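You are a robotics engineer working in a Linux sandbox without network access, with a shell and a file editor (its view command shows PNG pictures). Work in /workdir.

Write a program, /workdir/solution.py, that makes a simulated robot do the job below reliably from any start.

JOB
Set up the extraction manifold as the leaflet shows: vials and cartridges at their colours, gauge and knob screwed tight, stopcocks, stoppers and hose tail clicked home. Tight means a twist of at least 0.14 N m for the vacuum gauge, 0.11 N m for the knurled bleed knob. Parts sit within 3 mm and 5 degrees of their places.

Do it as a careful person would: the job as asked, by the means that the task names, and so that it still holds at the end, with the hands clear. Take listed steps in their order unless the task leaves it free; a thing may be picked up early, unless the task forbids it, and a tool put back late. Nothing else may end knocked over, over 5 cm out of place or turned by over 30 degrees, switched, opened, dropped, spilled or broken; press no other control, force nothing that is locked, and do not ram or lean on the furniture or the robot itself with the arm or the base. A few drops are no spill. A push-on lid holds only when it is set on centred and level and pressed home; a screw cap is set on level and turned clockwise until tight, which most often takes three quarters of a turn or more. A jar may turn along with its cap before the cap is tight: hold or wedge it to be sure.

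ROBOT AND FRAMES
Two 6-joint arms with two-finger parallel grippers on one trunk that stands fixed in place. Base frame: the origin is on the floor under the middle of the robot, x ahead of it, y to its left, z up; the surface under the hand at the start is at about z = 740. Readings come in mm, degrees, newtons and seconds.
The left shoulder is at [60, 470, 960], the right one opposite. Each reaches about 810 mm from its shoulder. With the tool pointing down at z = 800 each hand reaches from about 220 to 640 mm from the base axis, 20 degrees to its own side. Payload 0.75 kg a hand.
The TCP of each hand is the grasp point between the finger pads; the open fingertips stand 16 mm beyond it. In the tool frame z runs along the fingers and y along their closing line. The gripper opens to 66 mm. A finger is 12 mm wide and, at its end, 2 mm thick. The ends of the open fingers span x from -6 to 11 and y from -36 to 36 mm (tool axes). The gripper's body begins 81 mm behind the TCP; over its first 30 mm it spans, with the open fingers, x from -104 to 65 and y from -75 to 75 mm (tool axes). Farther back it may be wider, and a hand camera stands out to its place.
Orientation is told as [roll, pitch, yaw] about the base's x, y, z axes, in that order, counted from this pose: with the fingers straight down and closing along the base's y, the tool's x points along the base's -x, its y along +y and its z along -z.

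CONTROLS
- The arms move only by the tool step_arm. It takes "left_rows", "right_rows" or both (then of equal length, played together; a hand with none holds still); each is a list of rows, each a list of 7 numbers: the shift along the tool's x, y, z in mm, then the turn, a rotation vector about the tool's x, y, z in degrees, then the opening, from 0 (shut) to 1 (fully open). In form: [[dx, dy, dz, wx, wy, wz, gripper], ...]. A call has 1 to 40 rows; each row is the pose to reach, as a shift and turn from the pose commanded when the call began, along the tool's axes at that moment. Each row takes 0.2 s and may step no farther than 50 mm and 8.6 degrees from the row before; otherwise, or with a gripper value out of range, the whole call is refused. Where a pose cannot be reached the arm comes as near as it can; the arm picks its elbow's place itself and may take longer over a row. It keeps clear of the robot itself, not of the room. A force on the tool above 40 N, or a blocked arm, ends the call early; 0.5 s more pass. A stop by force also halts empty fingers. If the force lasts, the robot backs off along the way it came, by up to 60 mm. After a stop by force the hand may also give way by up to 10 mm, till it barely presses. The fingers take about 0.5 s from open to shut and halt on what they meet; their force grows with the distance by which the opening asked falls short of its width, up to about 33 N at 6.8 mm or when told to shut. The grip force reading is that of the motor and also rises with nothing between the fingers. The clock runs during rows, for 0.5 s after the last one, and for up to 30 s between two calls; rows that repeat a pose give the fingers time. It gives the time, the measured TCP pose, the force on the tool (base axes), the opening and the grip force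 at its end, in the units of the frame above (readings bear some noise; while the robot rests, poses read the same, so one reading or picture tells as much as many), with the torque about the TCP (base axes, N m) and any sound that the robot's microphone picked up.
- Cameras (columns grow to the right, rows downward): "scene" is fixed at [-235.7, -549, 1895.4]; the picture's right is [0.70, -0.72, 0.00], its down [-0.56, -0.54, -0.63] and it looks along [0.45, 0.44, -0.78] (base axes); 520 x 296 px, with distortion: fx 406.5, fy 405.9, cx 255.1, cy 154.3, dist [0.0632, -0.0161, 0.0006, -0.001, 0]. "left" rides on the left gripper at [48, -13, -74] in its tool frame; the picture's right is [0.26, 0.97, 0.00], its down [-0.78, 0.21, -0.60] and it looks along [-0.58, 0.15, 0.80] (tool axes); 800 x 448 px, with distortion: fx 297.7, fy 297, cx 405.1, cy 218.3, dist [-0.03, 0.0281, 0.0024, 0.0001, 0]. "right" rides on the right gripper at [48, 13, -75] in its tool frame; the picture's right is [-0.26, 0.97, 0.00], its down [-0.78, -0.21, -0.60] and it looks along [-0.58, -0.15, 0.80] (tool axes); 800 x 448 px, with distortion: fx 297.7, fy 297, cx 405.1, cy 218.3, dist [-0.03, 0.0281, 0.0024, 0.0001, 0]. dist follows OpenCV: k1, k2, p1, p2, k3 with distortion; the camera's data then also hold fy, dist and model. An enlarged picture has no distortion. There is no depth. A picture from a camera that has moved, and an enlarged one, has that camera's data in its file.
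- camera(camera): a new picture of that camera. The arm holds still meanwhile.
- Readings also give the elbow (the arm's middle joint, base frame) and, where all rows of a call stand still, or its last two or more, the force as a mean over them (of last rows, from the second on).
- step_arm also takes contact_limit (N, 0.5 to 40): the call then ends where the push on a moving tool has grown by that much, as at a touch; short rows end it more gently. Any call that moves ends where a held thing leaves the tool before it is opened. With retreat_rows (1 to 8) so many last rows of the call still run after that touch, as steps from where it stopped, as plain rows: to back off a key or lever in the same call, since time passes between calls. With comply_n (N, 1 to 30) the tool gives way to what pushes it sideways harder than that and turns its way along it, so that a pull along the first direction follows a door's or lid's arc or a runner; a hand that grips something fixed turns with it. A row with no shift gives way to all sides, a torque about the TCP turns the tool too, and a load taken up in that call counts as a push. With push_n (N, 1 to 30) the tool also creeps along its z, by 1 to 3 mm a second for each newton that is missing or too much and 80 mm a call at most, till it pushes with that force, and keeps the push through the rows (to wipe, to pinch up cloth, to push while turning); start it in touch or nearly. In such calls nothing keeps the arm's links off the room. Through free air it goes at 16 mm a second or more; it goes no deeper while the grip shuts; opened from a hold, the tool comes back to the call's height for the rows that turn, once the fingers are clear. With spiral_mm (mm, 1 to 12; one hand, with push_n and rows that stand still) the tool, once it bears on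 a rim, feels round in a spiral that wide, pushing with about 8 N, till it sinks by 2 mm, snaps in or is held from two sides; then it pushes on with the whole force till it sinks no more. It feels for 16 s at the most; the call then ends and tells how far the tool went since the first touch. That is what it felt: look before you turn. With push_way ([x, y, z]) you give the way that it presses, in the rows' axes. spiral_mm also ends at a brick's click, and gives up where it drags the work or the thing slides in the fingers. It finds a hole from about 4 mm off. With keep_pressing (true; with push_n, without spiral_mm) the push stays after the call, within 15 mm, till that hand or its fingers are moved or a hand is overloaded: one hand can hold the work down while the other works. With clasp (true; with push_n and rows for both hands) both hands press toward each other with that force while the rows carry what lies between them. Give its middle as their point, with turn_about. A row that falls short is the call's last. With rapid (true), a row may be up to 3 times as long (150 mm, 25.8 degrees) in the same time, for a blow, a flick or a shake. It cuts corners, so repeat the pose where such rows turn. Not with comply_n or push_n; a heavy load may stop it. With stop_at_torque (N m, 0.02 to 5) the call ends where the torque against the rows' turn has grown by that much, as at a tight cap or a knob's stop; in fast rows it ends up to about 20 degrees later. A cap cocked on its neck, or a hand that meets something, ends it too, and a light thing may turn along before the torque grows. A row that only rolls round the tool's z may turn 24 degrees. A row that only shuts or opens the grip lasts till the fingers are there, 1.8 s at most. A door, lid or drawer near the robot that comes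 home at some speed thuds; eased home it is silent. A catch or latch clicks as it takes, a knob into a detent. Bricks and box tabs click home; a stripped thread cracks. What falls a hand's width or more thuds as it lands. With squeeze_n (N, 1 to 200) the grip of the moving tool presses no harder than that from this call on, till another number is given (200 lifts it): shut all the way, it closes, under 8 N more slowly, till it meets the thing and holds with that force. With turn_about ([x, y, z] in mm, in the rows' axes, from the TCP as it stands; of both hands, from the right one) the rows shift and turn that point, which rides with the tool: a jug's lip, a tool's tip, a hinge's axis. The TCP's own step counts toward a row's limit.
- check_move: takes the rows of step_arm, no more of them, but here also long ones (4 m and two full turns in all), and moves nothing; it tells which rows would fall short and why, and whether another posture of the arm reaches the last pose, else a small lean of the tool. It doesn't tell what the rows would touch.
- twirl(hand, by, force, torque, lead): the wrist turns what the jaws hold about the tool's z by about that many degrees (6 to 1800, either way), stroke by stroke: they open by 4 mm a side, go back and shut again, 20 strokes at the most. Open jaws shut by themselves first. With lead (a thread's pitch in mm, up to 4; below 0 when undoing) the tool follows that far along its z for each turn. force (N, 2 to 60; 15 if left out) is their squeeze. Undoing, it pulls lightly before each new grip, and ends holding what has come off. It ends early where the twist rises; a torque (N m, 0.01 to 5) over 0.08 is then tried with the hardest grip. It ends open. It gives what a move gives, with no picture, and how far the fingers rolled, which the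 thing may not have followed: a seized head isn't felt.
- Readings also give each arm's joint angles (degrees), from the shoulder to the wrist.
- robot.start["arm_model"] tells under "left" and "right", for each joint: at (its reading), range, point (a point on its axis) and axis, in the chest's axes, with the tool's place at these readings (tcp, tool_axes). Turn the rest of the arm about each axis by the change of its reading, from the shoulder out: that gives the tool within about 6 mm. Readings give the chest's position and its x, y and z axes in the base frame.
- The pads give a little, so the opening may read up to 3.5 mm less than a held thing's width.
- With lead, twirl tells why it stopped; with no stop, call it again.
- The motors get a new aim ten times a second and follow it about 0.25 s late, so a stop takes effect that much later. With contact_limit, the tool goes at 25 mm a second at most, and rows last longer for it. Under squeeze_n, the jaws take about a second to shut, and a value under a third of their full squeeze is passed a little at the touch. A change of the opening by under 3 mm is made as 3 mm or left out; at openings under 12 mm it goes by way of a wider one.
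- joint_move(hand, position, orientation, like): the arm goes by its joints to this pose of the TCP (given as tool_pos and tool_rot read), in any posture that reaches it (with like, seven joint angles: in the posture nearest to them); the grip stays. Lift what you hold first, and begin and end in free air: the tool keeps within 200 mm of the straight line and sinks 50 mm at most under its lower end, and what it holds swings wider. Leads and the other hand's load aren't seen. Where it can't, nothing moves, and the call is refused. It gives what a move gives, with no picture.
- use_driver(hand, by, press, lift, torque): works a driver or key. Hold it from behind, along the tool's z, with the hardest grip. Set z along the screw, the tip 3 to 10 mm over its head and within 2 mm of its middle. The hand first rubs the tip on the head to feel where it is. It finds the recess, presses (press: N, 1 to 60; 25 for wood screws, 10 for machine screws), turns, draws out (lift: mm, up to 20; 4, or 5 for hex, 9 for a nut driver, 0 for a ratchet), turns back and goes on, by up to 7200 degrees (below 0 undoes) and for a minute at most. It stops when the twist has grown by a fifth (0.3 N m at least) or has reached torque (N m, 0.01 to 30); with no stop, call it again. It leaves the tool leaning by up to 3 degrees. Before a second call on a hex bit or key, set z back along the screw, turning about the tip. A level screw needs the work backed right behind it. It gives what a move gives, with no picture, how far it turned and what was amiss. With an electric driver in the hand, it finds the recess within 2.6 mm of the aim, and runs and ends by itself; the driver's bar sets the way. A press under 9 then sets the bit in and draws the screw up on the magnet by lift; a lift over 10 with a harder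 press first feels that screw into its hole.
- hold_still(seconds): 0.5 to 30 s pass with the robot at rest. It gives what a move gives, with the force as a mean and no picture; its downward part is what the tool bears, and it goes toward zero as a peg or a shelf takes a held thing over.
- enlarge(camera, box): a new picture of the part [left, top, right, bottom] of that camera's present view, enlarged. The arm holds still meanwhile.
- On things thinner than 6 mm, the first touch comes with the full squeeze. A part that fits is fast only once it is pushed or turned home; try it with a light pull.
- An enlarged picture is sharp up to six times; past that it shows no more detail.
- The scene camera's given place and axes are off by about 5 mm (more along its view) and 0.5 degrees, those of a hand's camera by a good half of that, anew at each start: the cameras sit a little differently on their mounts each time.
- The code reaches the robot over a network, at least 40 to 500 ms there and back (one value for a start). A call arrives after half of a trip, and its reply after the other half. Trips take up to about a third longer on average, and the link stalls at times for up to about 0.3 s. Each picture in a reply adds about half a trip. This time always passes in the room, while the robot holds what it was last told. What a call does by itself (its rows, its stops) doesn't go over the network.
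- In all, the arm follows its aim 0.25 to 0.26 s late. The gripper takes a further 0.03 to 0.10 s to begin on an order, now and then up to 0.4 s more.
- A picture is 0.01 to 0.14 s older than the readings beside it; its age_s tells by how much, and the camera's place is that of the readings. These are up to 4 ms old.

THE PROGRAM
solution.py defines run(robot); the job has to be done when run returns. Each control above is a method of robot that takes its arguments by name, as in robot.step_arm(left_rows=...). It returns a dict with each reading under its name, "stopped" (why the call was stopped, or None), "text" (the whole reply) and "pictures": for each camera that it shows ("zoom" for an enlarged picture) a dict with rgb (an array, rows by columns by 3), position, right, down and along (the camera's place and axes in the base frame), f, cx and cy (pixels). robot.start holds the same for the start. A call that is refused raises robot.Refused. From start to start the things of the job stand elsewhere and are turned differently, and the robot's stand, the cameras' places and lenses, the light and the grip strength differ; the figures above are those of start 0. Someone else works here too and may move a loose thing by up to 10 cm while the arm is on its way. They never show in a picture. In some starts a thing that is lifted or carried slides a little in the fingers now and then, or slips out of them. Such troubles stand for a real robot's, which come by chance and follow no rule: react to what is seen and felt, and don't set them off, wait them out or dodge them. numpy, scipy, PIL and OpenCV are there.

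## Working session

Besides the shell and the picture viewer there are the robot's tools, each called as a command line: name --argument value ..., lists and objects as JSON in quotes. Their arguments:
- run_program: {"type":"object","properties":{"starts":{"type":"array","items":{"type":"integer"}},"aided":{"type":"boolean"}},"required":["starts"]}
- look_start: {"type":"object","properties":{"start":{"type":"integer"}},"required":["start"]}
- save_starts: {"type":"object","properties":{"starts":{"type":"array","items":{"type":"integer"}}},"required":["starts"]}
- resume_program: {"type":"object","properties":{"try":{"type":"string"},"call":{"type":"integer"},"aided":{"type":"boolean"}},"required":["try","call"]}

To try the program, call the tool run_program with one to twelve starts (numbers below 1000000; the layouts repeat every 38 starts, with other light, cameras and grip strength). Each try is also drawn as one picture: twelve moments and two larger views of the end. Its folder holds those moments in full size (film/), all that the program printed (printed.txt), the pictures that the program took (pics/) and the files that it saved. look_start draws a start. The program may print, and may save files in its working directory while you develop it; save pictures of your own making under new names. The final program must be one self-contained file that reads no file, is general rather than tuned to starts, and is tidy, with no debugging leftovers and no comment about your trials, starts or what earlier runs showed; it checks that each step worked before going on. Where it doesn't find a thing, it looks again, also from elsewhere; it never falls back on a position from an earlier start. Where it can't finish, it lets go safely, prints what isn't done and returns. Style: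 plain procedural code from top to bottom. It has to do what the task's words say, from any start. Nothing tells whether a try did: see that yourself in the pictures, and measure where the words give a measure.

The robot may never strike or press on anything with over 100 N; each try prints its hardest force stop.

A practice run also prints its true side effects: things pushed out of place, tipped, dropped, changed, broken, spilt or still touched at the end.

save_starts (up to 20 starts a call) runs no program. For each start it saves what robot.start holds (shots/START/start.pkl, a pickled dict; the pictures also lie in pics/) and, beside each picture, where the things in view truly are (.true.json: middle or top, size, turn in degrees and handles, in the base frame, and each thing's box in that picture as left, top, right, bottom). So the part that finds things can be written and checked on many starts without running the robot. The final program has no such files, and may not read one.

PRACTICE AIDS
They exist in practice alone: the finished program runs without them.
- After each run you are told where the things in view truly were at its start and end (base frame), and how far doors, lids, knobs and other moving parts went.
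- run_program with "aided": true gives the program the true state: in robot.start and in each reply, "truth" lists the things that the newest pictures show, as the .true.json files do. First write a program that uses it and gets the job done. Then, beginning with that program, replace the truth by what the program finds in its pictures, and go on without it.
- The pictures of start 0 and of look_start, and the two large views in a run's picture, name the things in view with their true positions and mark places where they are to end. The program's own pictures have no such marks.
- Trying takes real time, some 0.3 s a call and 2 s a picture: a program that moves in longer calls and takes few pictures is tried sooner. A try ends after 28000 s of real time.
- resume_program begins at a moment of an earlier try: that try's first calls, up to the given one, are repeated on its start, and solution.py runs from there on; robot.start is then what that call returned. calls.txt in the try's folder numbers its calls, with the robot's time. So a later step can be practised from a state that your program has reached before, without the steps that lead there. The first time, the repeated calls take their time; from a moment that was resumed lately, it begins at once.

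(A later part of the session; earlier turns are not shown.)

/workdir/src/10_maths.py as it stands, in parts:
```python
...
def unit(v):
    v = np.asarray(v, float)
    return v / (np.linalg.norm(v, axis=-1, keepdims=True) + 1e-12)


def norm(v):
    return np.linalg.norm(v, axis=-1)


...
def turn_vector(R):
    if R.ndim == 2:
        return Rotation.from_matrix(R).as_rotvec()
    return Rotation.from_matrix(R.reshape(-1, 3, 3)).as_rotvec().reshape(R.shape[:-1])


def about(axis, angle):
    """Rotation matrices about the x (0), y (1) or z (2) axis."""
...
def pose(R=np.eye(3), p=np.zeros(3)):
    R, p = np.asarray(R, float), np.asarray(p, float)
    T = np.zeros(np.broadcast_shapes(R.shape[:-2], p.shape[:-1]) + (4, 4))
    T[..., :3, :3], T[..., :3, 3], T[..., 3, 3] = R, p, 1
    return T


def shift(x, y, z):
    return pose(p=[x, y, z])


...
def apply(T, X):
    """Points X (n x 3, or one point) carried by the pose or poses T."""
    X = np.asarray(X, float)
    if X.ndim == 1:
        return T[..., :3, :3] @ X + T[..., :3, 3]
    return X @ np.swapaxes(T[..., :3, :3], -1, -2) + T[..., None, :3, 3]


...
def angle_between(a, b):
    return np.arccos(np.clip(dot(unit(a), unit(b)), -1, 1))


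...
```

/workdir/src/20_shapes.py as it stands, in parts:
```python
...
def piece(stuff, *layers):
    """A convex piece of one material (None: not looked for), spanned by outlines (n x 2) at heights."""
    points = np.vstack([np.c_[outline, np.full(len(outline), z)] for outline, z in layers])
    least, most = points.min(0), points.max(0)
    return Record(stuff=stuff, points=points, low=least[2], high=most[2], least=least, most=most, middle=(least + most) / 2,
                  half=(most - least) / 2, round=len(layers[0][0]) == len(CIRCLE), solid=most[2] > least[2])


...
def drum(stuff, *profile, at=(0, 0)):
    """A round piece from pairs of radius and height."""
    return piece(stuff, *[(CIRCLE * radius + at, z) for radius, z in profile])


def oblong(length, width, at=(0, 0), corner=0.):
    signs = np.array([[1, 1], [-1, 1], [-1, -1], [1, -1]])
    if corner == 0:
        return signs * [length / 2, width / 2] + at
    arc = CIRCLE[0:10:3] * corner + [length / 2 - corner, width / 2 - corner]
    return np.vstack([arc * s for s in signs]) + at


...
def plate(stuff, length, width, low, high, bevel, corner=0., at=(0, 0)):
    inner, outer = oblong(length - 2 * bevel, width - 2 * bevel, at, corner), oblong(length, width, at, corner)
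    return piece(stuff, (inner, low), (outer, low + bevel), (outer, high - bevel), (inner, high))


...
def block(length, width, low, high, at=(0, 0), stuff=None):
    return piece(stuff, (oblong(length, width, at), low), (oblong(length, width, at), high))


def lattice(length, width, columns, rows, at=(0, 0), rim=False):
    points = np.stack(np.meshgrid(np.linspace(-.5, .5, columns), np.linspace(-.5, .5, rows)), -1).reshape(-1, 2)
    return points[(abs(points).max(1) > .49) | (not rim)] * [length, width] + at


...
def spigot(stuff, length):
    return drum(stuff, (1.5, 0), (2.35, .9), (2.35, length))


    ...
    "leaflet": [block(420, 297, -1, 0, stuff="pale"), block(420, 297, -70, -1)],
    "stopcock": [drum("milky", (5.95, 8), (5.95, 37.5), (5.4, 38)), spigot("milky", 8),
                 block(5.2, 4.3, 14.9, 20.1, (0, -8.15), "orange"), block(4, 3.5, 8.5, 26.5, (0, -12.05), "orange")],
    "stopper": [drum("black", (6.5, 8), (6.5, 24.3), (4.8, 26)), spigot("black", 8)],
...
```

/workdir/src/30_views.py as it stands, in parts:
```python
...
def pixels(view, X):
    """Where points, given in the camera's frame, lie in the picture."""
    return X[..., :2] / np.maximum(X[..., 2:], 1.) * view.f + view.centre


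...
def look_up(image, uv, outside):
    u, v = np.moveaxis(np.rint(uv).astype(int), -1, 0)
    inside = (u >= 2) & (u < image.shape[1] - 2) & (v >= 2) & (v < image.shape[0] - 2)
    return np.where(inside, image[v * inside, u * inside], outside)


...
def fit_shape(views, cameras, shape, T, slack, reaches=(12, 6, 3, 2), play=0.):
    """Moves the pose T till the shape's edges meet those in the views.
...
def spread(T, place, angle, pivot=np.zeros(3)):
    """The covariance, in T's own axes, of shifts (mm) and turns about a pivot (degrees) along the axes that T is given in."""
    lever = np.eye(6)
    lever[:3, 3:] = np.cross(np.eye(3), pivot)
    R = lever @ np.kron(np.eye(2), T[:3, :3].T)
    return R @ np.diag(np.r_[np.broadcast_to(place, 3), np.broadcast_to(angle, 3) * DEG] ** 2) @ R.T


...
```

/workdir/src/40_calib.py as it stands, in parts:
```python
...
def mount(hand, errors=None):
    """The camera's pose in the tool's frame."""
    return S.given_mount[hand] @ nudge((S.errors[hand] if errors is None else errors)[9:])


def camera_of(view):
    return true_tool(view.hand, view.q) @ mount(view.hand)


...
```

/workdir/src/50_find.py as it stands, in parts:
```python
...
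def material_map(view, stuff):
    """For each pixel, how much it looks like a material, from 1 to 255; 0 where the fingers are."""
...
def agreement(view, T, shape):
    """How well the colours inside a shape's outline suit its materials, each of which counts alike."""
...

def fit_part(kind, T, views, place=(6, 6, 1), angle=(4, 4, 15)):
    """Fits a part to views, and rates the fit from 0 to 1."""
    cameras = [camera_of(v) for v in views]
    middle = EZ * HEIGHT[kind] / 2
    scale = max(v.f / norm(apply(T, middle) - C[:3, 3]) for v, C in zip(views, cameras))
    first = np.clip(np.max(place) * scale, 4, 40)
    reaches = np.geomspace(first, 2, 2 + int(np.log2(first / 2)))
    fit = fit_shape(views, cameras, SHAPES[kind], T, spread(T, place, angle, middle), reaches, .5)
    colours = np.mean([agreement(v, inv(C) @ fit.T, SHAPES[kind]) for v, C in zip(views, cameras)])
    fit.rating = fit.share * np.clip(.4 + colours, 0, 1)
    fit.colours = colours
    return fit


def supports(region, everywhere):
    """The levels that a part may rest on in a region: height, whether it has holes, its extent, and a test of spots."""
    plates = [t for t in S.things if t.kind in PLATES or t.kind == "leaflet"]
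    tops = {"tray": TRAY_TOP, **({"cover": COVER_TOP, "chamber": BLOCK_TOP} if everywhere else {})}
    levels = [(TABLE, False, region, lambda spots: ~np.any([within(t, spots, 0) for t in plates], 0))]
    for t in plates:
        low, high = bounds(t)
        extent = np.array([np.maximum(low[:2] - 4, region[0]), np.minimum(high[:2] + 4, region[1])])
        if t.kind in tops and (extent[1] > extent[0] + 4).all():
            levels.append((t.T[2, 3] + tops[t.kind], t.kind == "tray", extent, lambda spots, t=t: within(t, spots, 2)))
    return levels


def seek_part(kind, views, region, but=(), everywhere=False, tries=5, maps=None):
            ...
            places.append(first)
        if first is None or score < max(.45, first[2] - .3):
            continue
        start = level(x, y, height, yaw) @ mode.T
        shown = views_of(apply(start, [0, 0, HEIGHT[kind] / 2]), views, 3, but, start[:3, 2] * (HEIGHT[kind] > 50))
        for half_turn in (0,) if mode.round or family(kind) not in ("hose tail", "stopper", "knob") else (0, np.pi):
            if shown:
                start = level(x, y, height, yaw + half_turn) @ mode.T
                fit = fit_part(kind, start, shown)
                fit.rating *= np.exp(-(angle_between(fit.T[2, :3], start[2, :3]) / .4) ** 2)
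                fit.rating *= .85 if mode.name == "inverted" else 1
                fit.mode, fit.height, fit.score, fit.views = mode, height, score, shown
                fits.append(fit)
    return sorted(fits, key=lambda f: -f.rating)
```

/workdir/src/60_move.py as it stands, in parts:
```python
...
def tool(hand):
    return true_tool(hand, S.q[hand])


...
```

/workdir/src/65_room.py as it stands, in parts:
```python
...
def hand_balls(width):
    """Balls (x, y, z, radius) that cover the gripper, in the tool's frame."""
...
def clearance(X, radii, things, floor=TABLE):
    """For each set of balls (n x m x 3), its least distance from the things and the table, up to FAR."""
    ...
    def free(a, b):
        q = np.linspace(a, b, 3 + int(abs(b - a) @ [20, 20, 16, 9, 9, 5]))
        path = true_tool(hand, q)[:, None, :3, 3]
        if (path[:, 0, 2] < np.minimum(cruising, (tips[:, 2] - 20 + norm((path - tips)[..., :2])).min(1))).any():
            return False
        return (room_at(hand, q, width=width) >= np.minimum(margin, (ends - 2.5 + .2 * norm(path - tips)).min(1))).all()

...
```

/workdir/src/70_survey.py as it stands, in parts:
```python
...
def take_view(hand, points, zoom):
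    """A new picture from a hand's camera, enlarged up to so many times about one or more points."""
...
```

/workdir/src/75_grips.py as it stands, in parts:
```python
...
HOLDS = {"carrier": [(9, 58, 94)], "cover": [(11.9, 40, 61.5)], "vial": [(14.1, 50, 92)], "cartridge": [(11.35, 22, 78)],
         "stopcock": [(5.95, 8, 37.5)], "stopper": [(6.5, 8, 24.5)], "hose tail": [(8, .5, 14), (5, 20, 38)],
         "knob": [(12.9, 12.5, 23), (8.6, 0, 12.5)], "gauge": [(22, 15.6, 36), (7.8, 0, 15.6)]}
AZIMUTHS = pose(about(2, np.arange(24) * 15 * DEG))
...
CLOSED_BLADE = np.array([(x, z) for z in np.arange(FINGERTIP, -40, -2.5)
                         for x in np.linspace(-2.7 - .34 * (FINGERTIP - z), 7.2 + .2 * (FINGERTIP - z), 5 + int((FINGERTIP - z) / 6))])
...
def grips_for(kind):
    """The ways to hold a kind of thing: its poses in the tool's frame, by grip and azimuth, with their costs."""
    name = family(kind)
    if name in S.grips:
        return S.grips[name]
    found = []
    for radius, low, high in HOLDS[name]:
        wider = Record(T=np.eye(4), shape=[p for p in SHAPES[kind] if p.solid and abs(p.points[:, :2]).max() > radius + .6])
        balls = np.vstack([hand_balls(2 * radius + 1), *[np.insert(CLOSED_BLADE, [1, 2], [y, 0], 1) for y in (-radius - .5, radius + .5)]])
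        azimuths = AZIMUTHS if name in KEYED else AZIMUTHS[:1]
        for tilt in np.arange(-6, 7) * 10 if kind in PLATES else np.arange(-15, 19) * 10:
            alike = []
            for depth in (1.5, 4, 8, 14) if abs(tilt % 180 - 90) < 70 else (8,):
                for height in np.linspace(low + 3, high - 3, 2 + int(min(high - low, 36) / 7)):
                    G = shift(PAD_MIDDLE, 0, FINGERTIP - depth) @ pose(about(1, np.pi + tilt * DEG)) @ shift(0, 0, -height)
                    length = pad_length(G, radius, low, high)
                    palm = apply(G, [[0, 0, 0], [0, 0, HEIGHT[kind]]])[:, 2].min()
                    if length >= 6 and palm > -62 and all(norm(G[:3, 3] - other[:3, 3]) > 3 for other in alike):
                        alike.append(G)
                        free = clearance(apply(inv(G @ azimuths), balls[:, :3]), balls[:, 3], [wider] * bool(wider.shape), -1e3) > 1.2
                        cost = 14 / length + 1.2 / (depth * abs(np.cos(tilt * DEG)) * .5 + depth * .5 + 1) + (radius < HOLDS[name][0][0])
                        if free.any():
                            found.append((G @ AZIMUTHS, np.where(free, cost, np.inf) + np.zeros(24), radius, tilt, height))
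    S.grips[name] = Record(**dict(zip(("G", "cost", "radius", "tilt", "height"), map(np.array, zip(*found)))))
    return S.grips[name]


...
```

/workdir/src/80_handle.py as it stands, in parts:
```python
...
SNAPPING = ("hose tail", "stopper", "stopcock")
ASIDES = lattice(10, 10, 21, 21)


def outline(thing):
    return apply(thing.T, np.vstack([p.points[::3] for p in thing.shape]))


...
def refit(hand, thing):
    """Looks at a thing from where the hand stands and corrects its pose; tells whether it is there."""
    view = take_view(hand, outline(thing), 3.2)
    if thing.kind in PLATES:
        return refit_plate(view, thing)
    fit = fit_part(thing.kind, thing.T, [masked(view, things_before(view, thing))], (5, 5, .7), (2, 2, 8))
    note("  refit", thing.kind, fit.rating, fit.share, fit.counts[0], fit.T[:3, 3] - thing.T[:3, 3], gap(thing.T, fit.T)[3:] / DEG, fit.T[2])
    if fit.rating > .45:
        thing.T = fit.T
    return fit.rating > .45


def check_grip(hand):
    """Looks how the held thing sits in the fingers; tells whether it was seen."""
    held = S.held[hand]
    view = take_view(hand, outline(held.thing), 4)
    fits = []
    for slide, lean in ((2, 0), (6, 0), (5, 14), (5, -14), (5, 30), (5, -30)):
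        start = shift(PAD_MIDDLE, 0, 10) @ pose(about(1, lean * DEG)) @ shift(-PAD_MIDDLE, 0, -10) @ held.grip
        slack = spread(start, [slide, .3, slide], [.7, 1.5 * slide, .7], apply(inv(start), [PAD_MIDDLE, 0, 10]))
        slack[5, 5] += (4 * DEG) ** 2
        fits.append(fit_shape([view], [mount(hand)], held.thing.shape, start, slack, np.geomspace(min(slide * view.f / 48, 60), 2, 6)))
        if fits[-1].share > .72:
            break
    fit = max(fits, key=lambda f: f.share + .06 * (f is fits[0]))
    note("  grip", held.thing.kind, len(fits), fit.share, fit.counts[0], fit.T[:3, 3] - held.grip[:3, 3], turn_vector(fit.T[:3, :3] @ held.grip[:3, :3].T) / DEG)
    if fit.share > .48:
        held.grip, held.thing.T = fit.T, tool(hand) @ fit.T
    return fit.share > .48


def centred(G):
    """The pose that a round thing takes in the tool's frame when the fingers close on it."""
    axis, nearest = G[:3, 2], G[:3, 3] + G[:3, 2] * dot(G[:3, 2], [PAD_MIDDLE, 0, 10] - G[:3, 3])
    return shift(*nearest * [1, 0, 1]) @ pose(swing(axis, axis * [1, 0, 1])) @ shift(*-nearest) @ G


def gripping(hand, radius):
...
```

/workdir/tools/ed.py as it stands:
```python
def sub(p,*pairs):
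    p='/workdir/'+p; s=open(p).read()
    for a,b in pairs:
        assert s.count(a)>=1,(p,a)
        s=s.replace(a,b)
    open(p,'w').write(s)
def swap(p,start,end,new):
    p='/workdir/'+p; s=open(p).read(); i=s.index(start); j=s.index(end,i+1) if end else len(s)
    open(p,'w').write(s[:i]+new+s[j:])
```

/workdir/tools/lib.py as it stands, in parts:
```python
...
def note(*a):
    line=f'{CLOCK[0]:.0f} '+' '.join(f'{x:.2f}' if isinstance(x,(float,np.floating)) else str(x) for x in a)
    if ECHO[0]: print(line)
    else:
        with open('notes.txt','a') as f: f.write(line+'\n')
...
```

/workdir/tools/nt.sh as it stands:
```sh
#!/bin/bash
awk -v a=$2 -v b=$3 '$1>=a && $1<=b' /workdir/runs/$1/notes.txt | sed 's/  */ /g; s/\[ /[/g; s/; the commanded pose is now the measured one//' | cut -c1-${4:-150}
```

View /workdir/start0/pics/000_scene.png

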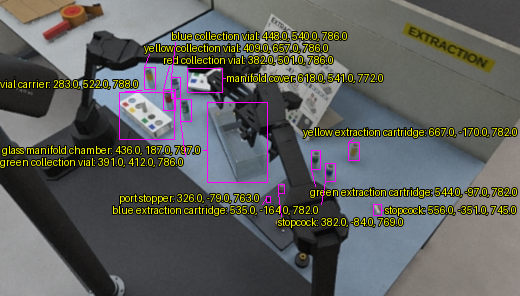

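```bash
cd /workdir; python - <<'E'
import sys; sys.path.insert(0,'tools')
from ed import *
sub('src/20_shapes.py',
('''    "stopcock": [drum("milky", (5.95, 8), (5.95, 37.5), (5.4, 38)), spigot("milky", 8),
                 block(5.2, 4.3, 14.9, 20.1, (0, -8.15), "orange"), block(4, 3.5, 8.5, 26.5, (0, -12.05), "orange")],''',
'''    "stopcock": [drum("milky", (5.95, 8), (5.95, 37), (5.2, 37.8)), spigot("milky", 8),
                 piece("orange", *[(oblong(w, 4.4, (0, -8.2)), z) for w, z in ((2.3, 14.5), (5.6, 16.1), (5.6, 18.3), (2.3, 19.9))]),
                 plate("orange", 4.3, 3.3, 9, 26.7, .65, at=(0, -12.05))],'''))
sub('src/75_grips.py',
('''        balls = np.vstack([hand_balls(2 * radius + 1), *[np.insert(CLOSED_BLADE, [1, 2], [y, 0], 1) for y in (-radius - .5, radius + .5)]])
''','''        sweep = [side * (radius + wider_by) for side in (-1, 1) for wider_by in (.5, 3.5, 6.5)]
        balls = np.vstack([hand_balls(2 * radius + 1), *[np.insert(CLOSED_BLADE, [1, 2], [y, 0], 1) for y in sweep]])
'''),
('''                        free = clearance(apply(inv(G @ azimuths), balls[:, :3]), balls[:, 3], [wider] * bool(wider.shape), -1e3) > 1.2
                        cost = 14 / length + 1.2 / (depth * abs(np.cos(tilt * DEG)) * .5 + depth * .5 + 1) + (radius < HOLDS[name][0][0])
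                        if free.any():
                            found.append((G @ AZIMUTHS, np.where(free, cost, np.inf) + np.zeros(24), radius, tilt, height))''',
'''                        room = clearance(apply(inv(G @ azimuths), balls[:, :3]), balls[:, 3], [wider] * bool(wider.shape), -1e3)
                        cost = 14 / length + 1.2 / (depth * abs(np.cos(tilt * DEG)) * .5 + depth * .5 + 1) + (radius < HOLDS[name][0][0])
                        cost = np.where(room > 1.2, cost + (name == "stopcock") * np.maximum(3 - room, 0), np.inf)
                        if np.isfinite(cost).any():
                            found.append((G @ AZIMUTHS, cost + np.zeros(24), radius, tilt, height))'''))
E
cat tools/gripsheet.py; python - <<'E'
import sys; sys.path.insert(0,'/workdir/tools')
from lib import *
S.grips={}
g=grips_for('stopcock')
print(len(g.tilt))
for k in range(len(g.tilt)):
    if -20<=g.tilt[k]<=90: 
        tip=apply(inv(g.G[k,0]),[1.8,0,16.5])
        print(g.tilt[k],round(g.height[k],1),tip.round(1),round(g.cost[k].min(),2),''.join('.' if not np.isfinite(c) else str(int((c-g.cost[k].min())*3)) for c in g.cost[k]))
E
```

```text
"""dev: gripsheet.py kind RUN... : the views before and after each take"""
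import sys; sys.path.insert(0,'/workdir/tools')
from lib import *
kind=sys.argv[1]; ims=[]; labels=[]
for run in sys.argv[2:]:
    D,V=restore(run,[])
    for a,v in zip(V[:-1],V[1:]):
        if v.held and kind in v.held[0] and not a.held:
            im=cv2.imread(f'/workdir/runs/{run}/views/{v.n}.png',-1); v.rgb=im[...,:3].copy(); im=np.clip(im[...,2::-1]*S.gain[v.hand][::-1]*1.1,0,255).astype(np.uint8).copy()
            T=inv(mount(v.hand))@v.held[1]; sh=SHAPES[v.held[0]]
            for _,_,uv in paint(v,T,sh)[1]: cv2.polylines(im,[np.rint(uv*16).astype(np.int32)],True,(0,255,0),1,cv2.LINE_AA,4)
            c=pixels(v,apply(T,np.vstack([p.points for p in sh]))); m=((c.min(0)+c.max(0))/2).astype(int); x=np.clip(m[0]-224,0,352)
            ims.append(im[:,x:x+448]); labels.append(f"{run.split('start')[1]} #{v.n} t{v.t:.0f} {v.hand[0]}")
sheet(ims,7,228,228,labels=labels)
512
-20 11.0 [-2.7  0.   3.5] 0.7 ......0..........303....
-20 15.7 [-2.7  0.   8.2] 0.61 ......0..........404....
-20 20.4 [-2.7  0.  12.9] 0.7 ......0..........404....
-20 25.1 [-2.7  0.  17.6] 0.82 .....404.........404....
-20 29.8 [-2.7  0.  22.3] 1.04 ....40004........101....
-20 34.5 [-2.7  0.  27. ] 1.41 ...0000000.....4200024..
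-10 11.0 [-1.4  0.   3.1] 0.72 ......0..........404....
-10 15.7 [-1.4  0.   7.8] 0.63 ......0..........404....
-10 20.4 [-1.4  0.  12.5] 0.71 .....505.........404....
-10 25.1 [-1.4  0.  17.2] 0.83 .....202.........303....
-10 29.8 [-1.4  0.  21.9] 1.04 ....30003.......50005...
-10 34.5 [-1.4  0.  26.6] 1.47 ...2000002......40004...
0 11.0 [-0.  0.  3.] 0.73 ......0..........505....
0 15.7 [-0.   0.   7.7] 0.63 .....505.........404....
0 20.4 [-0.   0.  12.4] 0.7 .....404.........404....
0 25.1 [-0.   0.  17.1] 0.83 .....202.........303....
0 29.8 [-0.   0.  21.8] 1.07 ....30003.......40004...
0 34.5 [-0.   0.  26.5] 1.47 ...4000004......10001...
10 11.0 [1.4 0.  3.1] 0.72 .....505..........0.....
10 15.7 [1.4 0.  7.8] 0.63 .....404..........0.....
10 20.4 [ 1.4  0.  12.5] 0.71 .....303.........404....
10 25.1 [ 1.4  0.  17.2] 0.83 .....303.........202....
10 29.8 [ 1.4  0.  21.9] 1.04 ....30003.......40004...
10 34.5 [ 1.4  0.  26.6] 1.47 ....20002......3000003..
20 11.0 [2.7 0.  3.5] 0.7 .....303..........0.....
20 15.7 [2.7 0.  8.2] 0.61 .....404..........0.....
20 20.4 [ 2.7  0.  12.9] 0.7 .....404..........0.....
20 25.1 [ 2.7  0.  17.6] 0.82 .....404.........303....
20 29.8 [ 2.7  0.  22.3] 1.04 .....000........30003...
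20 34.5 [ 2.7  0.  27. ] 1.41 ...4200024.....2000002..
30 11.0 [0.8 0.  9.7] 1.4 .....101..........0.....
30 15.7 [ 0.7  0.  14.4] 1.38 .....202..........0.....
30 20.4 [ 0.7  0.  19.1] 1.38 ....41014.........0.....
30 25.1 [ 0.8  0.  23.8] 1.54 ...5000005.......303....
30 29.8 [ 0.8  0.  28.5] 2.06 .30000000003....10001...
30 11.0 [4.  0.  4.1] 0.79 .....303..........0.....
30 15.7 [4.  0.  8.8] 0.67 .....404..........0.....
30 20.4 [ 4.   0.  13.5] 0.68 .....404..........0.....
30 25.1 [ 4.   0.  18.2] 0.81 .....404.........505....
30 29.8 [ 4.   0.  22.9] 0.99 .....202........40004...
30 34.5 [ 4.   0.  27.6] 1.36 ...3000003.....0000000..
30 11.0 [ 7.   0.  -1.1] 0.8 .....404..........0.....
30 15.7 [7.  0.  3.6] 0.66 ......0...........0.....
30 20.4 [7.  0.  8.3] 0.58 ......0...........0.....
30 25.1 [ 7.  0. 13.] 0.66 .....505..........0.....
30 29.8 [ 7.   0.  17.7] 0.8 ......0..........101....
30 34.5 [ 7.   0.  22.4] 1.02 .....505.......4000004..
40 11.0 [1.  0.  9.9] 1.73 .....000..........0.....
40 15.7 [ 1.   0.  14.6] 1.79 .....202..........0.....
40 20.4 [ 1.   0.  19.3] 1.79 ....30003.........0.....
40 25.1 [ 1.  0. 24.] 1.79 ...4000004.......505....
40 29.8 [ 1.   0.  28.7] 2.07 .30000000003....30003...
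40 34.5 [ 2.6  0.  31.4] 2.13 500000000000552000000025
40 11.0 [5.1 0.  4.9] 1.05 .....303..........0.....
40 15.7 [5.1 0.  9.6] 0.85 .....404..........0.....
40 20.4 [ 5.1  0.  14.3] 0.8 .....505..........0.....
40 25.1 [ 5.1  0.  19. ] 0.82 .....303..........0.....
40 29.8 [ 5.1  0.  23.7] 1.0 .....303.........202....
40 34.5 [ 5.1  0.  28.4] 1.37 ...3000003....400000004.
40 11.0 [9.  0.  0.3] 0.87 .....404..........0.....
40 15.7 [9. 0. 5.] 0.71 ......0...........0.....
40 20.4 [9.  0.  9.7] 0.65 ......0...........0.....
40 25.1 [ 9.   0.  14.4] 0.71 ......0...........0.....
40 29.8 [ 9.   0.  19.1] 0.89 ......0..........303....
40 34.5 [ 9.   0.  23.8] 1.17 ......0........3000003..
50 11.0 [ 1.1  0.  10. ] 2.09 ....51015.........0.....
50 15.7 [ 1.1  0.  14.7] 2.09 .....101..........0.....
50 20.4 [ 1.1  0.  19.4] 2.09 ....20002.........0.....
50 25.1 [ 1.1  0.  24.1] 2.09 ...2000002........0.....
50 29.8 [ 1.1  0.  28.8] 2.01 .30000000003.....101....
50 34.5 [ 3.1  0.  31.9] 1.93 .30000000003.51000000015
50 11.0 [6.1 0.  5.9] 1.28 .....303..........0.....
50 15.7 [ 6.1  0.  10.6] 0.96 .....505..........0.....
50 20.4 [ 6.1  0.  15.3] 0.96 ......0...........0.....
50 25.1 [ 6.1  0.  20. ] 0.98 .....303..........0.....
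50 29.8 [ 6.1  0.  24.7] 1.06 .....202.........303....
50 34.5 [ 6.1  0.  29.4] 1.49 ...3000003....300000003.
50 11.0 [10.7  0.   2. ] 1.06 .....505..........0.....
50 15.7 [10.7  0.   6.7] 0.83 ......0...........0.....
50 20.4 [10.7  0.  11.4] 0.78 ......0...........0.....
50 25.1 [10.7  0.  16.1] 0.8 ......0...........0.....
50 29.8 [10.7  0.  20.8] 0.94 ......0..........505....
50 34.5 [10.7  0.  25.5] 1.31 ......0........2000002..
60 11.0 [ 1.3  0.  10.3] 2.21 .....000..........0.....
60 15.7 [ 1.3  0.  14.9] 2.21 .....000..........0.....
60 20.4 [ 1.3  0.  19.6] 2.31 ...5100015........0.....
60 25.1 [ 1.3  0.  24.4] 2.21 ..500000005.......0.....
60 29.8 [ 1.3  0.  29. ] 2.31 .50000000005.....404....
60 34.5 [ 3.5  0.  32.5] 1.77 ..000000000..31000000013
60 11.0 [6.9 0.  7. ] 1.44 .....303..........0.....
60 15.7 [ 6.9  0.  11.7] 1.1 ......0...........0.....
60 20.4 [ 6.9  0.  16.4] 1.1 ......0...........0.....
60 25.1 [ 6.9  0.  21.1] 1.1 .....303..........0.....
60 29.8 [ 6.9  0.  25.8] 1.14 .....101..........0.....
60 34.5 [ 6.9  0.  30.5] 1.57 ...4000004....310000013.
60 11.0 [12.1  0.   4. ] 1.22 ......0...........0.....
60 15.7 [12.1  0.   8.7] 0.93 ......0...........0.....
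60 20.4 [12.1  0.  13.4] 0.9 ......0...........0.....
60 25.1 [12.1  0.  18.1] 0.9 ......0...........0.....
60 29.8 [12.1  0.  22.8] 1.01 ......0...........0.....
60 34.5 [12.1  0.  27.5] 1.38 ......0........4300034..
70 11.0 [ 1.4  0.  10.5] 2.25 ....50005.........0.....
70 15.7 [ 1.4  0.  15.2] 2.35 ....50005.........0.....
70 20.4 [ 1.4  0.  19.9] 2.25 ....00000.........0.....
70 25.1 [ 1.4  0.  24.6] 2.25 ...0000000........0.....
70 29.8 [ 1.4  0.  29.3] 2.25 ..000000000.......0.....
70 34.5 [ 1.4  0.  34. ] 2.93 200000000000220000000002
70 11.0 [7.5 0.  8.3] 1.59 .....404..........0.....
70 15.7 [ 7.5  0.  13. ] 1.23 ......0...........0.....
70 20.4 [ 7.5  0.  17.7] 1.19 .....505..........0.....
70 25.1 [ 7.5  0.  22.4] 1.23 .....303..........0.....
70 29.8 [ 7.5  0.  27.1] 1.19 .....000..........0.....
70 34.5 [ 7.5  0.  31.8] 1.66 ....10001.....432000234.
70 11.0 [13.2  0.   6.2] 1.33 ......0...........0.....
70 15.7 [13.2  0.  10.9] 0.99 ......0...........0.....
70 20.4 [13.2  0.  15.6] 0.99 ......0...........0.....
70 25.1 [13.2  0.  20.3] 0.99 ......0...........0.....
70 29.8 [13.2  0.  25. ] 1.02 ......0...........0.....
70 34.5 [13.2  0.  29.7] 1.45 ......0..........303....
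80 11.0 [ 1.5  0.  10.7] 2.39 ....30003.........0.....
80 15.7 [ 1.5  0.  15.4] 1.91 ....30003.........0.....
80 20.4 [ 1.5  0.  20.1] 1.97 ....10001.........0.....
80 25.1 [ 1.5  0.  24.8] 1.97 ...3000003........0.....
80 29.8 [ 1.5  0.  29.5] 1.91 ..100000001.......0.....
80 34.5 [ 1.5  0.  34.2] 2.29 220000000002222332023322
80 11.0 [7.9 0.  9.6] 1.68 .....505..........0.....
80 15.7 [ 7.9  0.  14.3] 1.29 ......0...........0.....
80 20.4 [ 7.9  0.  19. ] 1.29 .....404..........0.....
80 25.1 [ 7.9  0.  23.7] 1.29 .....404..........0.....
80 29.8 [ 7.9  0.  28.4] 1.33 .....000..........0.....
80 34.5 [ 7.9  0.  33.1] 1.68 ....40004........505....
80 11.0 [13.8  0.   8.6] 1.46 ......0...........0.....
80 15.7 [13.8  0.  13.3] 1.06 ......0...........0.....
80 20.4 [13.8  0.  18. ] 1.06 ......0...........0.....
80 25.1 [13.8  0.  22.7] 1.03 ......0...........0.....
80 29.8 [13.8  0.  27.4] 1.06 ......0...........0.....
80 34.5 [13.8  0.  32.1] 1.46 ......0...........0.....
90 11.0 [ 1.5  0.  11. ] 2.44 ....10001.........0.....
90 15.7 [ 1.5  0.  15.7] 2.02 ....10001.........0.....
90 20.4 [ 1.5  0.  20.4] 2.09 ....10001.........0.....
90 25.1 [ 1.5  0.  25.1] 2.02 ....10001.........0.....
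90 29.8 [ 1.5  0.  29.8] 2.02 ..300000003.......0.....
90 34.5 [ 1.5  0.  34.5] 2.33 3100000000013.....0.....
90 11.0 [ 8.  0. 11.] 1.8 .....404..........0.....
90 15.7 [ 8.   0.  15.7] 1.32 .....404..........0.....
90 20.4 [ 8.   0.  20.4] 1.36 .....404..........0.....
90 25.1 [ 8.   0.  25.1] 1.36 .....404..........0.....
90 29.8 [ 8.   0.  29.8] 1.32 .....202..........0.....
90 34.5 [ 8.   0.  34.5] 1.71 ..421000124.......0.....
90 11.0 [14.  0. 11.] 1.48 ......0...........0.....
90 15.7 [14.   0.  15.7] 1.08 ......0...........0.....
90 20.4 [14.   0.  20.4] 1.12 ......0...........0.....
90 25.1 [14.   0.  25.1] 1.08 ......0...........0.....
90 29.8 [14.   0.  29.8] 1.12 ......0...........0.....
90 34.5 [14.   0.  34.5] 1.48 ....52025.........0.....
```

```bash
cd /workdir; tools/nt.sh 022_start7 0 1300 170 | grep -e stroke -e DONE -e '!!' | head -70; cat runs/022_start7/printed.txt | tail -5; ls runs/022_start7
```

```text
92 DONE hose tail
180 stroke knob left 8.53 105.00 -20
211 stroke 104.85 0.00 None [0.07, 0.37, -0.08] [13.7, -3.8, 0.3] [0.08 0.31 -0.09]
224 stroke 105.23 104.85 None [0.04, 0.33, -0.07] [4.3, -2.1, -0.7] [-1.29 -0.97 -0.13]
238 stroke 104.87 210.08 None [-0.05, 0.19, 0.01] [1.7, -1.5, -1.8] [-0.9 -0.59 -1.1 ]
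254 stroke 105.28 314.95 None [-0.03, 0.16, -0.11] [2.9, -1.9, 0.0] [-1.2 -1.21 0.6 ]
267 stroke 104.91 420.23 None [-0.12, -0.03, 0.06] [-11.6, 2.1, 0.5] [-1.49 -1.02 0.55]
280 stroke 104.84 525.13 None [-0.05, 0.13, 0.04] [-2.8, -0.6, 0.5] [-0.56 -0.41 0.11]
298 stroke 105.05 629.97 None [-0.13, -0.52, 0.09] [-12.0, 1.2, -6.1] [-0.04 -0.27 -0.72]
313 stroke 105.16 735.02 None [-0.37, -0.48, 0.1] [-13.8, 2.3, 0.2] [-1.48 -1.05 -0.45]
326 stroke 104.96 840.18 None [-0.01, -0.02, 0.05] [-0.4, -1.7, 0.2] [-1.25 -1.06 0.32]
343 stroke 105.08 945.14 None [-0.1, 0.31, -0.03] [6.5, -1.4, 0.4] [-0.88 -0.89 0.77]
356 stroke 105.16 1050.23 None [0.02, 0.33, -0.03] [14.1, -4.1, 1.3] [-0.99 -0.74 0.53]
370 stroke 105.11 1155.38 None [-0.07, -0.21, 0.04] [-1.0, -1.4, -5.9] [-1.72 -0.57 -1.27]
385 stroke 105.04 1260.49 None [0.01, 0.31, 0.0] [7.2, -2.2, 0.2] [-0.16 -0.38 0.25]
403 stroke 105.14 1365.53 None [-0.02, 0.37, -0.03] [14.2, -3.8, -0.4] [0.14 -0.22 -0.18]
416 stroke 105.33 1470.68 None [-0.1, 0.09, -0.09] [5.6, -2.8, -2.1] [-2.08 -0.56 0.02]
432 stroke 104.89 1576.01 None [0.02, 0.37, 0.01] [7.5, -1.6, 1.4] [-0.33 -1. 1.04]
446 stroke 105.16 1680.90 None [-0.34, -0.28, 0.11] [-11.9, 2.5, 0.1] [-1.31 -0.61 0.51]
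459 stroke 104.86 1786.06 None [-0.05, -0.06, 0.06] [-1.4, 0.0, -3.6] [-1.21 -0.83 -0.38]
473 stroke 104.89 1890.92 None [-0.22, -0.54, 0.22] [-16.2, 2.5, -5.7] [-0.21 -0.47 -0.06]
487 stroke 105.02 1995.81 None [-0.24, -0.55, 0.12] [-19.8, 3.8, -1.1] [-0.65 -0.67 0.21]
504 stroke 104.05 2100.83 None [-0.14, -0.44, 0.33] [-14.2, 2.5, -1.8] [1.39 0.35 0.73]
518 stroke 44.82 2204.88 STOP [0.03, 0.37, -0.44] [10.2, 0.0, 4.8] [-0.76 0.91 -0.16]
534 stroke 48.04 2249.70 STOP [0.05, 0.28, -0.22] [6.5, -0.4, 2.1] [0.31 1.1 0.29]
561 stroke 104.22 2297.74 None [-0.09, -0.01, 0.2] [0.5, -1.9, 0.3] [0.93 0.33 0.85]
578 stroke 93.30 2401.96 STOP [-0.01, 0.29, -0.37] [9.7, -1.0, 3.0] [2.45 1.71 0.42]
600 stroke 104.17 2495.26 None [0.09, 0.07, 0.16] [8.2, -2.5, -1.9] [0.61 -0.01 0.67]
620 stroke 104.23 2599.43 None [-0.15, -0.32, 0.29] [-1.6, -0.3, -4.1] [1.18 0.29 0.75]
634 stroke 44.38 2703.66 STOP [0.03, 0.36, -0.39] [9.6, -1.2, 4.8] [-0.05 1.71 -0.2 ]
658 stroke 104.14 2748.04 None [-0.18, -0.42, 0.33] [-4.3, 0.5, -3.6] [1.52 -0.17 0.66]
676 stroke 92.62 2852.18 STOP [-0.01, 0.35, -0.41] [14.7, -2.2, 5.0] [2.21 2.01 0.17]
691 stroke 27.59 2944.80 STOP [0.01, 0.45, -0.3] [8.9, -1.6, 4.7] [-0.46 -0.51 -0.24]
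711 stroke 103.93 2972.39 None [-0.18, -0.4, 0.38] [-6.1, 1.0, 1.0] [1.21 0.28 0.75]
732 stroke 103.83 3076.32 None [-0.15, -0.29, 0.36] [-5.3, 0.3, -0.5] [0.7 0.42 0.76]
747 stroke 67.71 3180.15 STOP [-0.02, 0.33, -0.38] [10.0, -0.8, 2.7] [0.88 2.48 -0.02]
765 stroke 44.90 3247.87 STOP [0.11, 0.32, -0.21] [8.3, -1.2, 3.4] [-0.32 1.08 0.13]
774 stroke 1.22 3292.76 STOP [-0.07, 0.32, -0.23] [4.5, 0.9, 5.8] [-0.09 -0.7 -0.09]
780 DONE knob
877 stroke gauge left 5.25 180.00 0
897 stroke 179.57 0.00 None [-0.03, -0.35, 0.09] [2.3, -2.2, 0.5] [0.26 -0.61 -0.41]
916 stroke 179.98 179.57 None [0.2, -0.44, 0.04] [-8.6, 3.0, -0.5] [-2.14 1.69 -0.73]
936 stroke 179.79 359.54 None [0.13, -0.37, -0.04] [-7.9, 2.6, -1.5] [-2.21 1.91 -0.98]
956 stroke 179.88 539.33 None [0.49, -0.56, 0.03] [-2.3, -0.7, -0.2] [-1.65 1.45 -0.72]
970 stroke 55.46 719.21 STOP [0.04, 0.08, -0.02] [4.2, -1.6, 3.8] [-1.27 -1.13 0.28]
1001 stroke 179.85 774.67 None [0.02, -0.45, 0.05] [0.3, -0.7, 0.1] [-0.15 -0.88 -0.86]
1021 stroke 75.50 954.52 STOP [-0.25, -0.21, -0.04] [3.8, -0.9, 4.7] [-1.41 -0.44 0.28]
1042 stroke 99.03 1030.03 STOP [0.05, 0.38, -0.06] [4.3, -1.7, 2.2] [0.35 0.1 -0.61]
1062 stroke 73.15 1129.05 STOP [-0.05, -0.2, -0.04] [-1.3, 1.0, -0.9] [-9.41 -21.59 0.16]
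1073 stroke 6.06 1202.21 STOP [0.02, 0.34, 0.01] [3.8, -2.7, 0.4] [-1.46 0.45 -0.5 ]
1082 stroke 1.38 1208.27 STOP [0.03, 0.38, -0.15] [4.3, -1.3, 2.1] [-0.25 -0.01 0.17]
1088 DONE gauge
cpu 21 calls 403 MB 316
calls.txt
film
film.png
log.pkl
notes.txt
pics
printed.txt
solution.py
views
```

```bash
cd /workdir; python - <<'E'
import sys; sys.path.insert(0,'tools')
from ed import *
swap('src/50_find.py','def fit_part(','def supports(','''HANDLE = np.array([(x, y, z) for x in (-1.2, 1.2) for y in (-11.3, -12.8) for z in (11, 15, 19, 23, 25)])


def find_handle(views, cameras, T):
    """The turn about its axis that puts a stopcock's handle where the views show it, and how plainly they show it."""
    rolls = np.arange(-36, 36) * 5 * DEG
    poses, shown = T @ pose(about(2, rolls)), 0
    for view, camera in zip(views, cameras):
        orange = look_up(material_map(view, "orange"), pixels(view, apply(inv(camera) @ poses, HANDLE)), 0)
        sight = unit(apply(inv(poses), camera[:3, 3])[:, None] - HANDLE)
        line = HANDLE + sight * np.arange(4, 40, 3)[:, None, None, None]
        behind = ((norm(line[..., :2]) < 6.3) & (line[..., 2] < 38)).any(0)
        shown = shown + np.where(behind | (orange == 0), 0, orange / 255 - .3).mean(1)
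    best = (shown - .06 * abs(rolls)).argmax()
    return rolls[best], shown[best]


def with_handle(fitter, views, cameras, kind, T):
    """The fit that a fitter gives from the pose T; for a stopcock, begun anew if the handle shows elsewhere."""
    fit = fitter(T)
    if kind == "stopcock":
        roll, shown = find_handle(views, cameras, fit.T)
        if abs(roll) > 11 * DEG:
            fit = fitter(T @ pose(about(2, roll + gap(T, fit.T)[5])))
            roll, shown = find_handle(views, cameras, fit.T)
        fit.handle_seen = shown > .25 and abs(roll) < 11 * DEG
        note("  handle", roll / DEG, shown, np.sqrt(np.linalg.inv(fit.firmness + np.diag([1, 1, 1, 1e3, 1e3, 1]))[5, 5]) / DEG)
    return fit


def fit_part(kind, T, views, place=(6, 6, 1), angle=(4, 4, 15), any_roll=True):
    """Fits a part to views, and rates the fit from 0 to 1."""
    cameras = [camera_of(v) for v in views]
    middle = EZ * HEIGHT[kind] / 2
    scale = max(v.f / norm(apply(T, middle) - C[:3, 3]) for v, C in zip(views, cameras))
    first = np.clip(np.max(place) * scale, 4, 40)
    reaches = np.geomspace(first, 2, 2 + int(np.log2(first / 2)))

    def fitter(start):
        return fit_shape(views, cameras, SHAPES[kind], start, spread(start, place, angle, middle), reaches, .5)

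    fit = with_handle(fitter, views, cameras, kind, T) if any_roll else fitter(T)
    colours = np.mean([agreement(v, inv(C) @ fit.T, SHAPES[kind]) for v, C in zip(views, cameras)])
    fit.rating = fit.share * np.clip(.4 + colours, 0, 1)
    return fit


''')
sub('src/50_find.py',('fit = fit_part(kind, start, shown)','fit = fit_part(kind, start, shown, any_roll=False)'))
swap('src/80_handle.py','def check_grip(','def centred(','''def check_grip(hand):
    """Looks how the held thing sits in the fingers; tells whether it was seen."""
    held = S.held[hand]
    view = take_view(hand, outline(held.thing), 4)

    def fitter(grip):
        fits = []
        for slide, lean in ((2, 0), (6, 0), (5, 14), (5, -14), (5, 30), (5, -30)):
            start = shift(*PAD) @ pose(about(1, lean * DEG)) @ shift(*-PAD) @ grip
            slack = spread(start, [slide, .3, slide], [.7, 1.5 * slide, .7], apply(inv(start), PAD))
            slack[5, 5] += (5 * DEG) ** 2
            fits.append(fit_shape([view], [mount(hand)], held.thing.shape, start, slack, np.geomspace(min(slide * view.f / 48, 60), 2, 6)))
            if fits[-1].share > .72:
                break
        return max(fits, key=lambda f: f.share + .04 * (f is fits[0]) - .3 * angle_between(f.T[:3, 2], grip[:3, 2]))

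    fit = with_handle(fitter, [view], [mount(hand)], held.thing.kind, held.grip)
    note("  grip", held.thing.kind, 0, fit.share, fit.counts[0], fit.T[:3, 3] - held.grip[:3, 3], turn_vector(fit.T[:3, :3] @ held.grip[:3, :3].T) / DEG)
    if fit.share > .48:
        held.grip, held.thing.T = fit.T, tool(hand) @ fit.T
    held.thing.handle_seen = fit.share > .48 and getattr(fit, "handle_seen", False)
    return fit.share > .48


''')
sub('src/80_handle.py',('dot(G[:3, 2], [PAD_MIDDLE, 0, 10] - G[:3, 3])','dot(G[:3, 2], PAD - G[:3, 3])'),
('ASIDES = lattice(10, 10, 21, 21)\n','ASIDES = lattice(10, 10, 21, 21)\nPAD = np.array([PAD_MIDDLE, 0, 10])\n'),
('''(5, 5, .7), (2, 2, 8))''','''(5, 5, 1.2), (2, 2, 8))'''),
('''    if fit.rating > .45:
        thing.T = fit.T
    return fit.rating > .45''','''    if fit.rating > .45:
        thing.T, thing.handle_seen = fit.T, getattr(fit, "handle_seen", False)
    return fit.rating > .45'''))
E
V= C=8 python tools/refits.py stopcock hand 022_start{0,1,3,5,8,12,14} 2>&1 | tail -3
```

```text
50 0.7852
```

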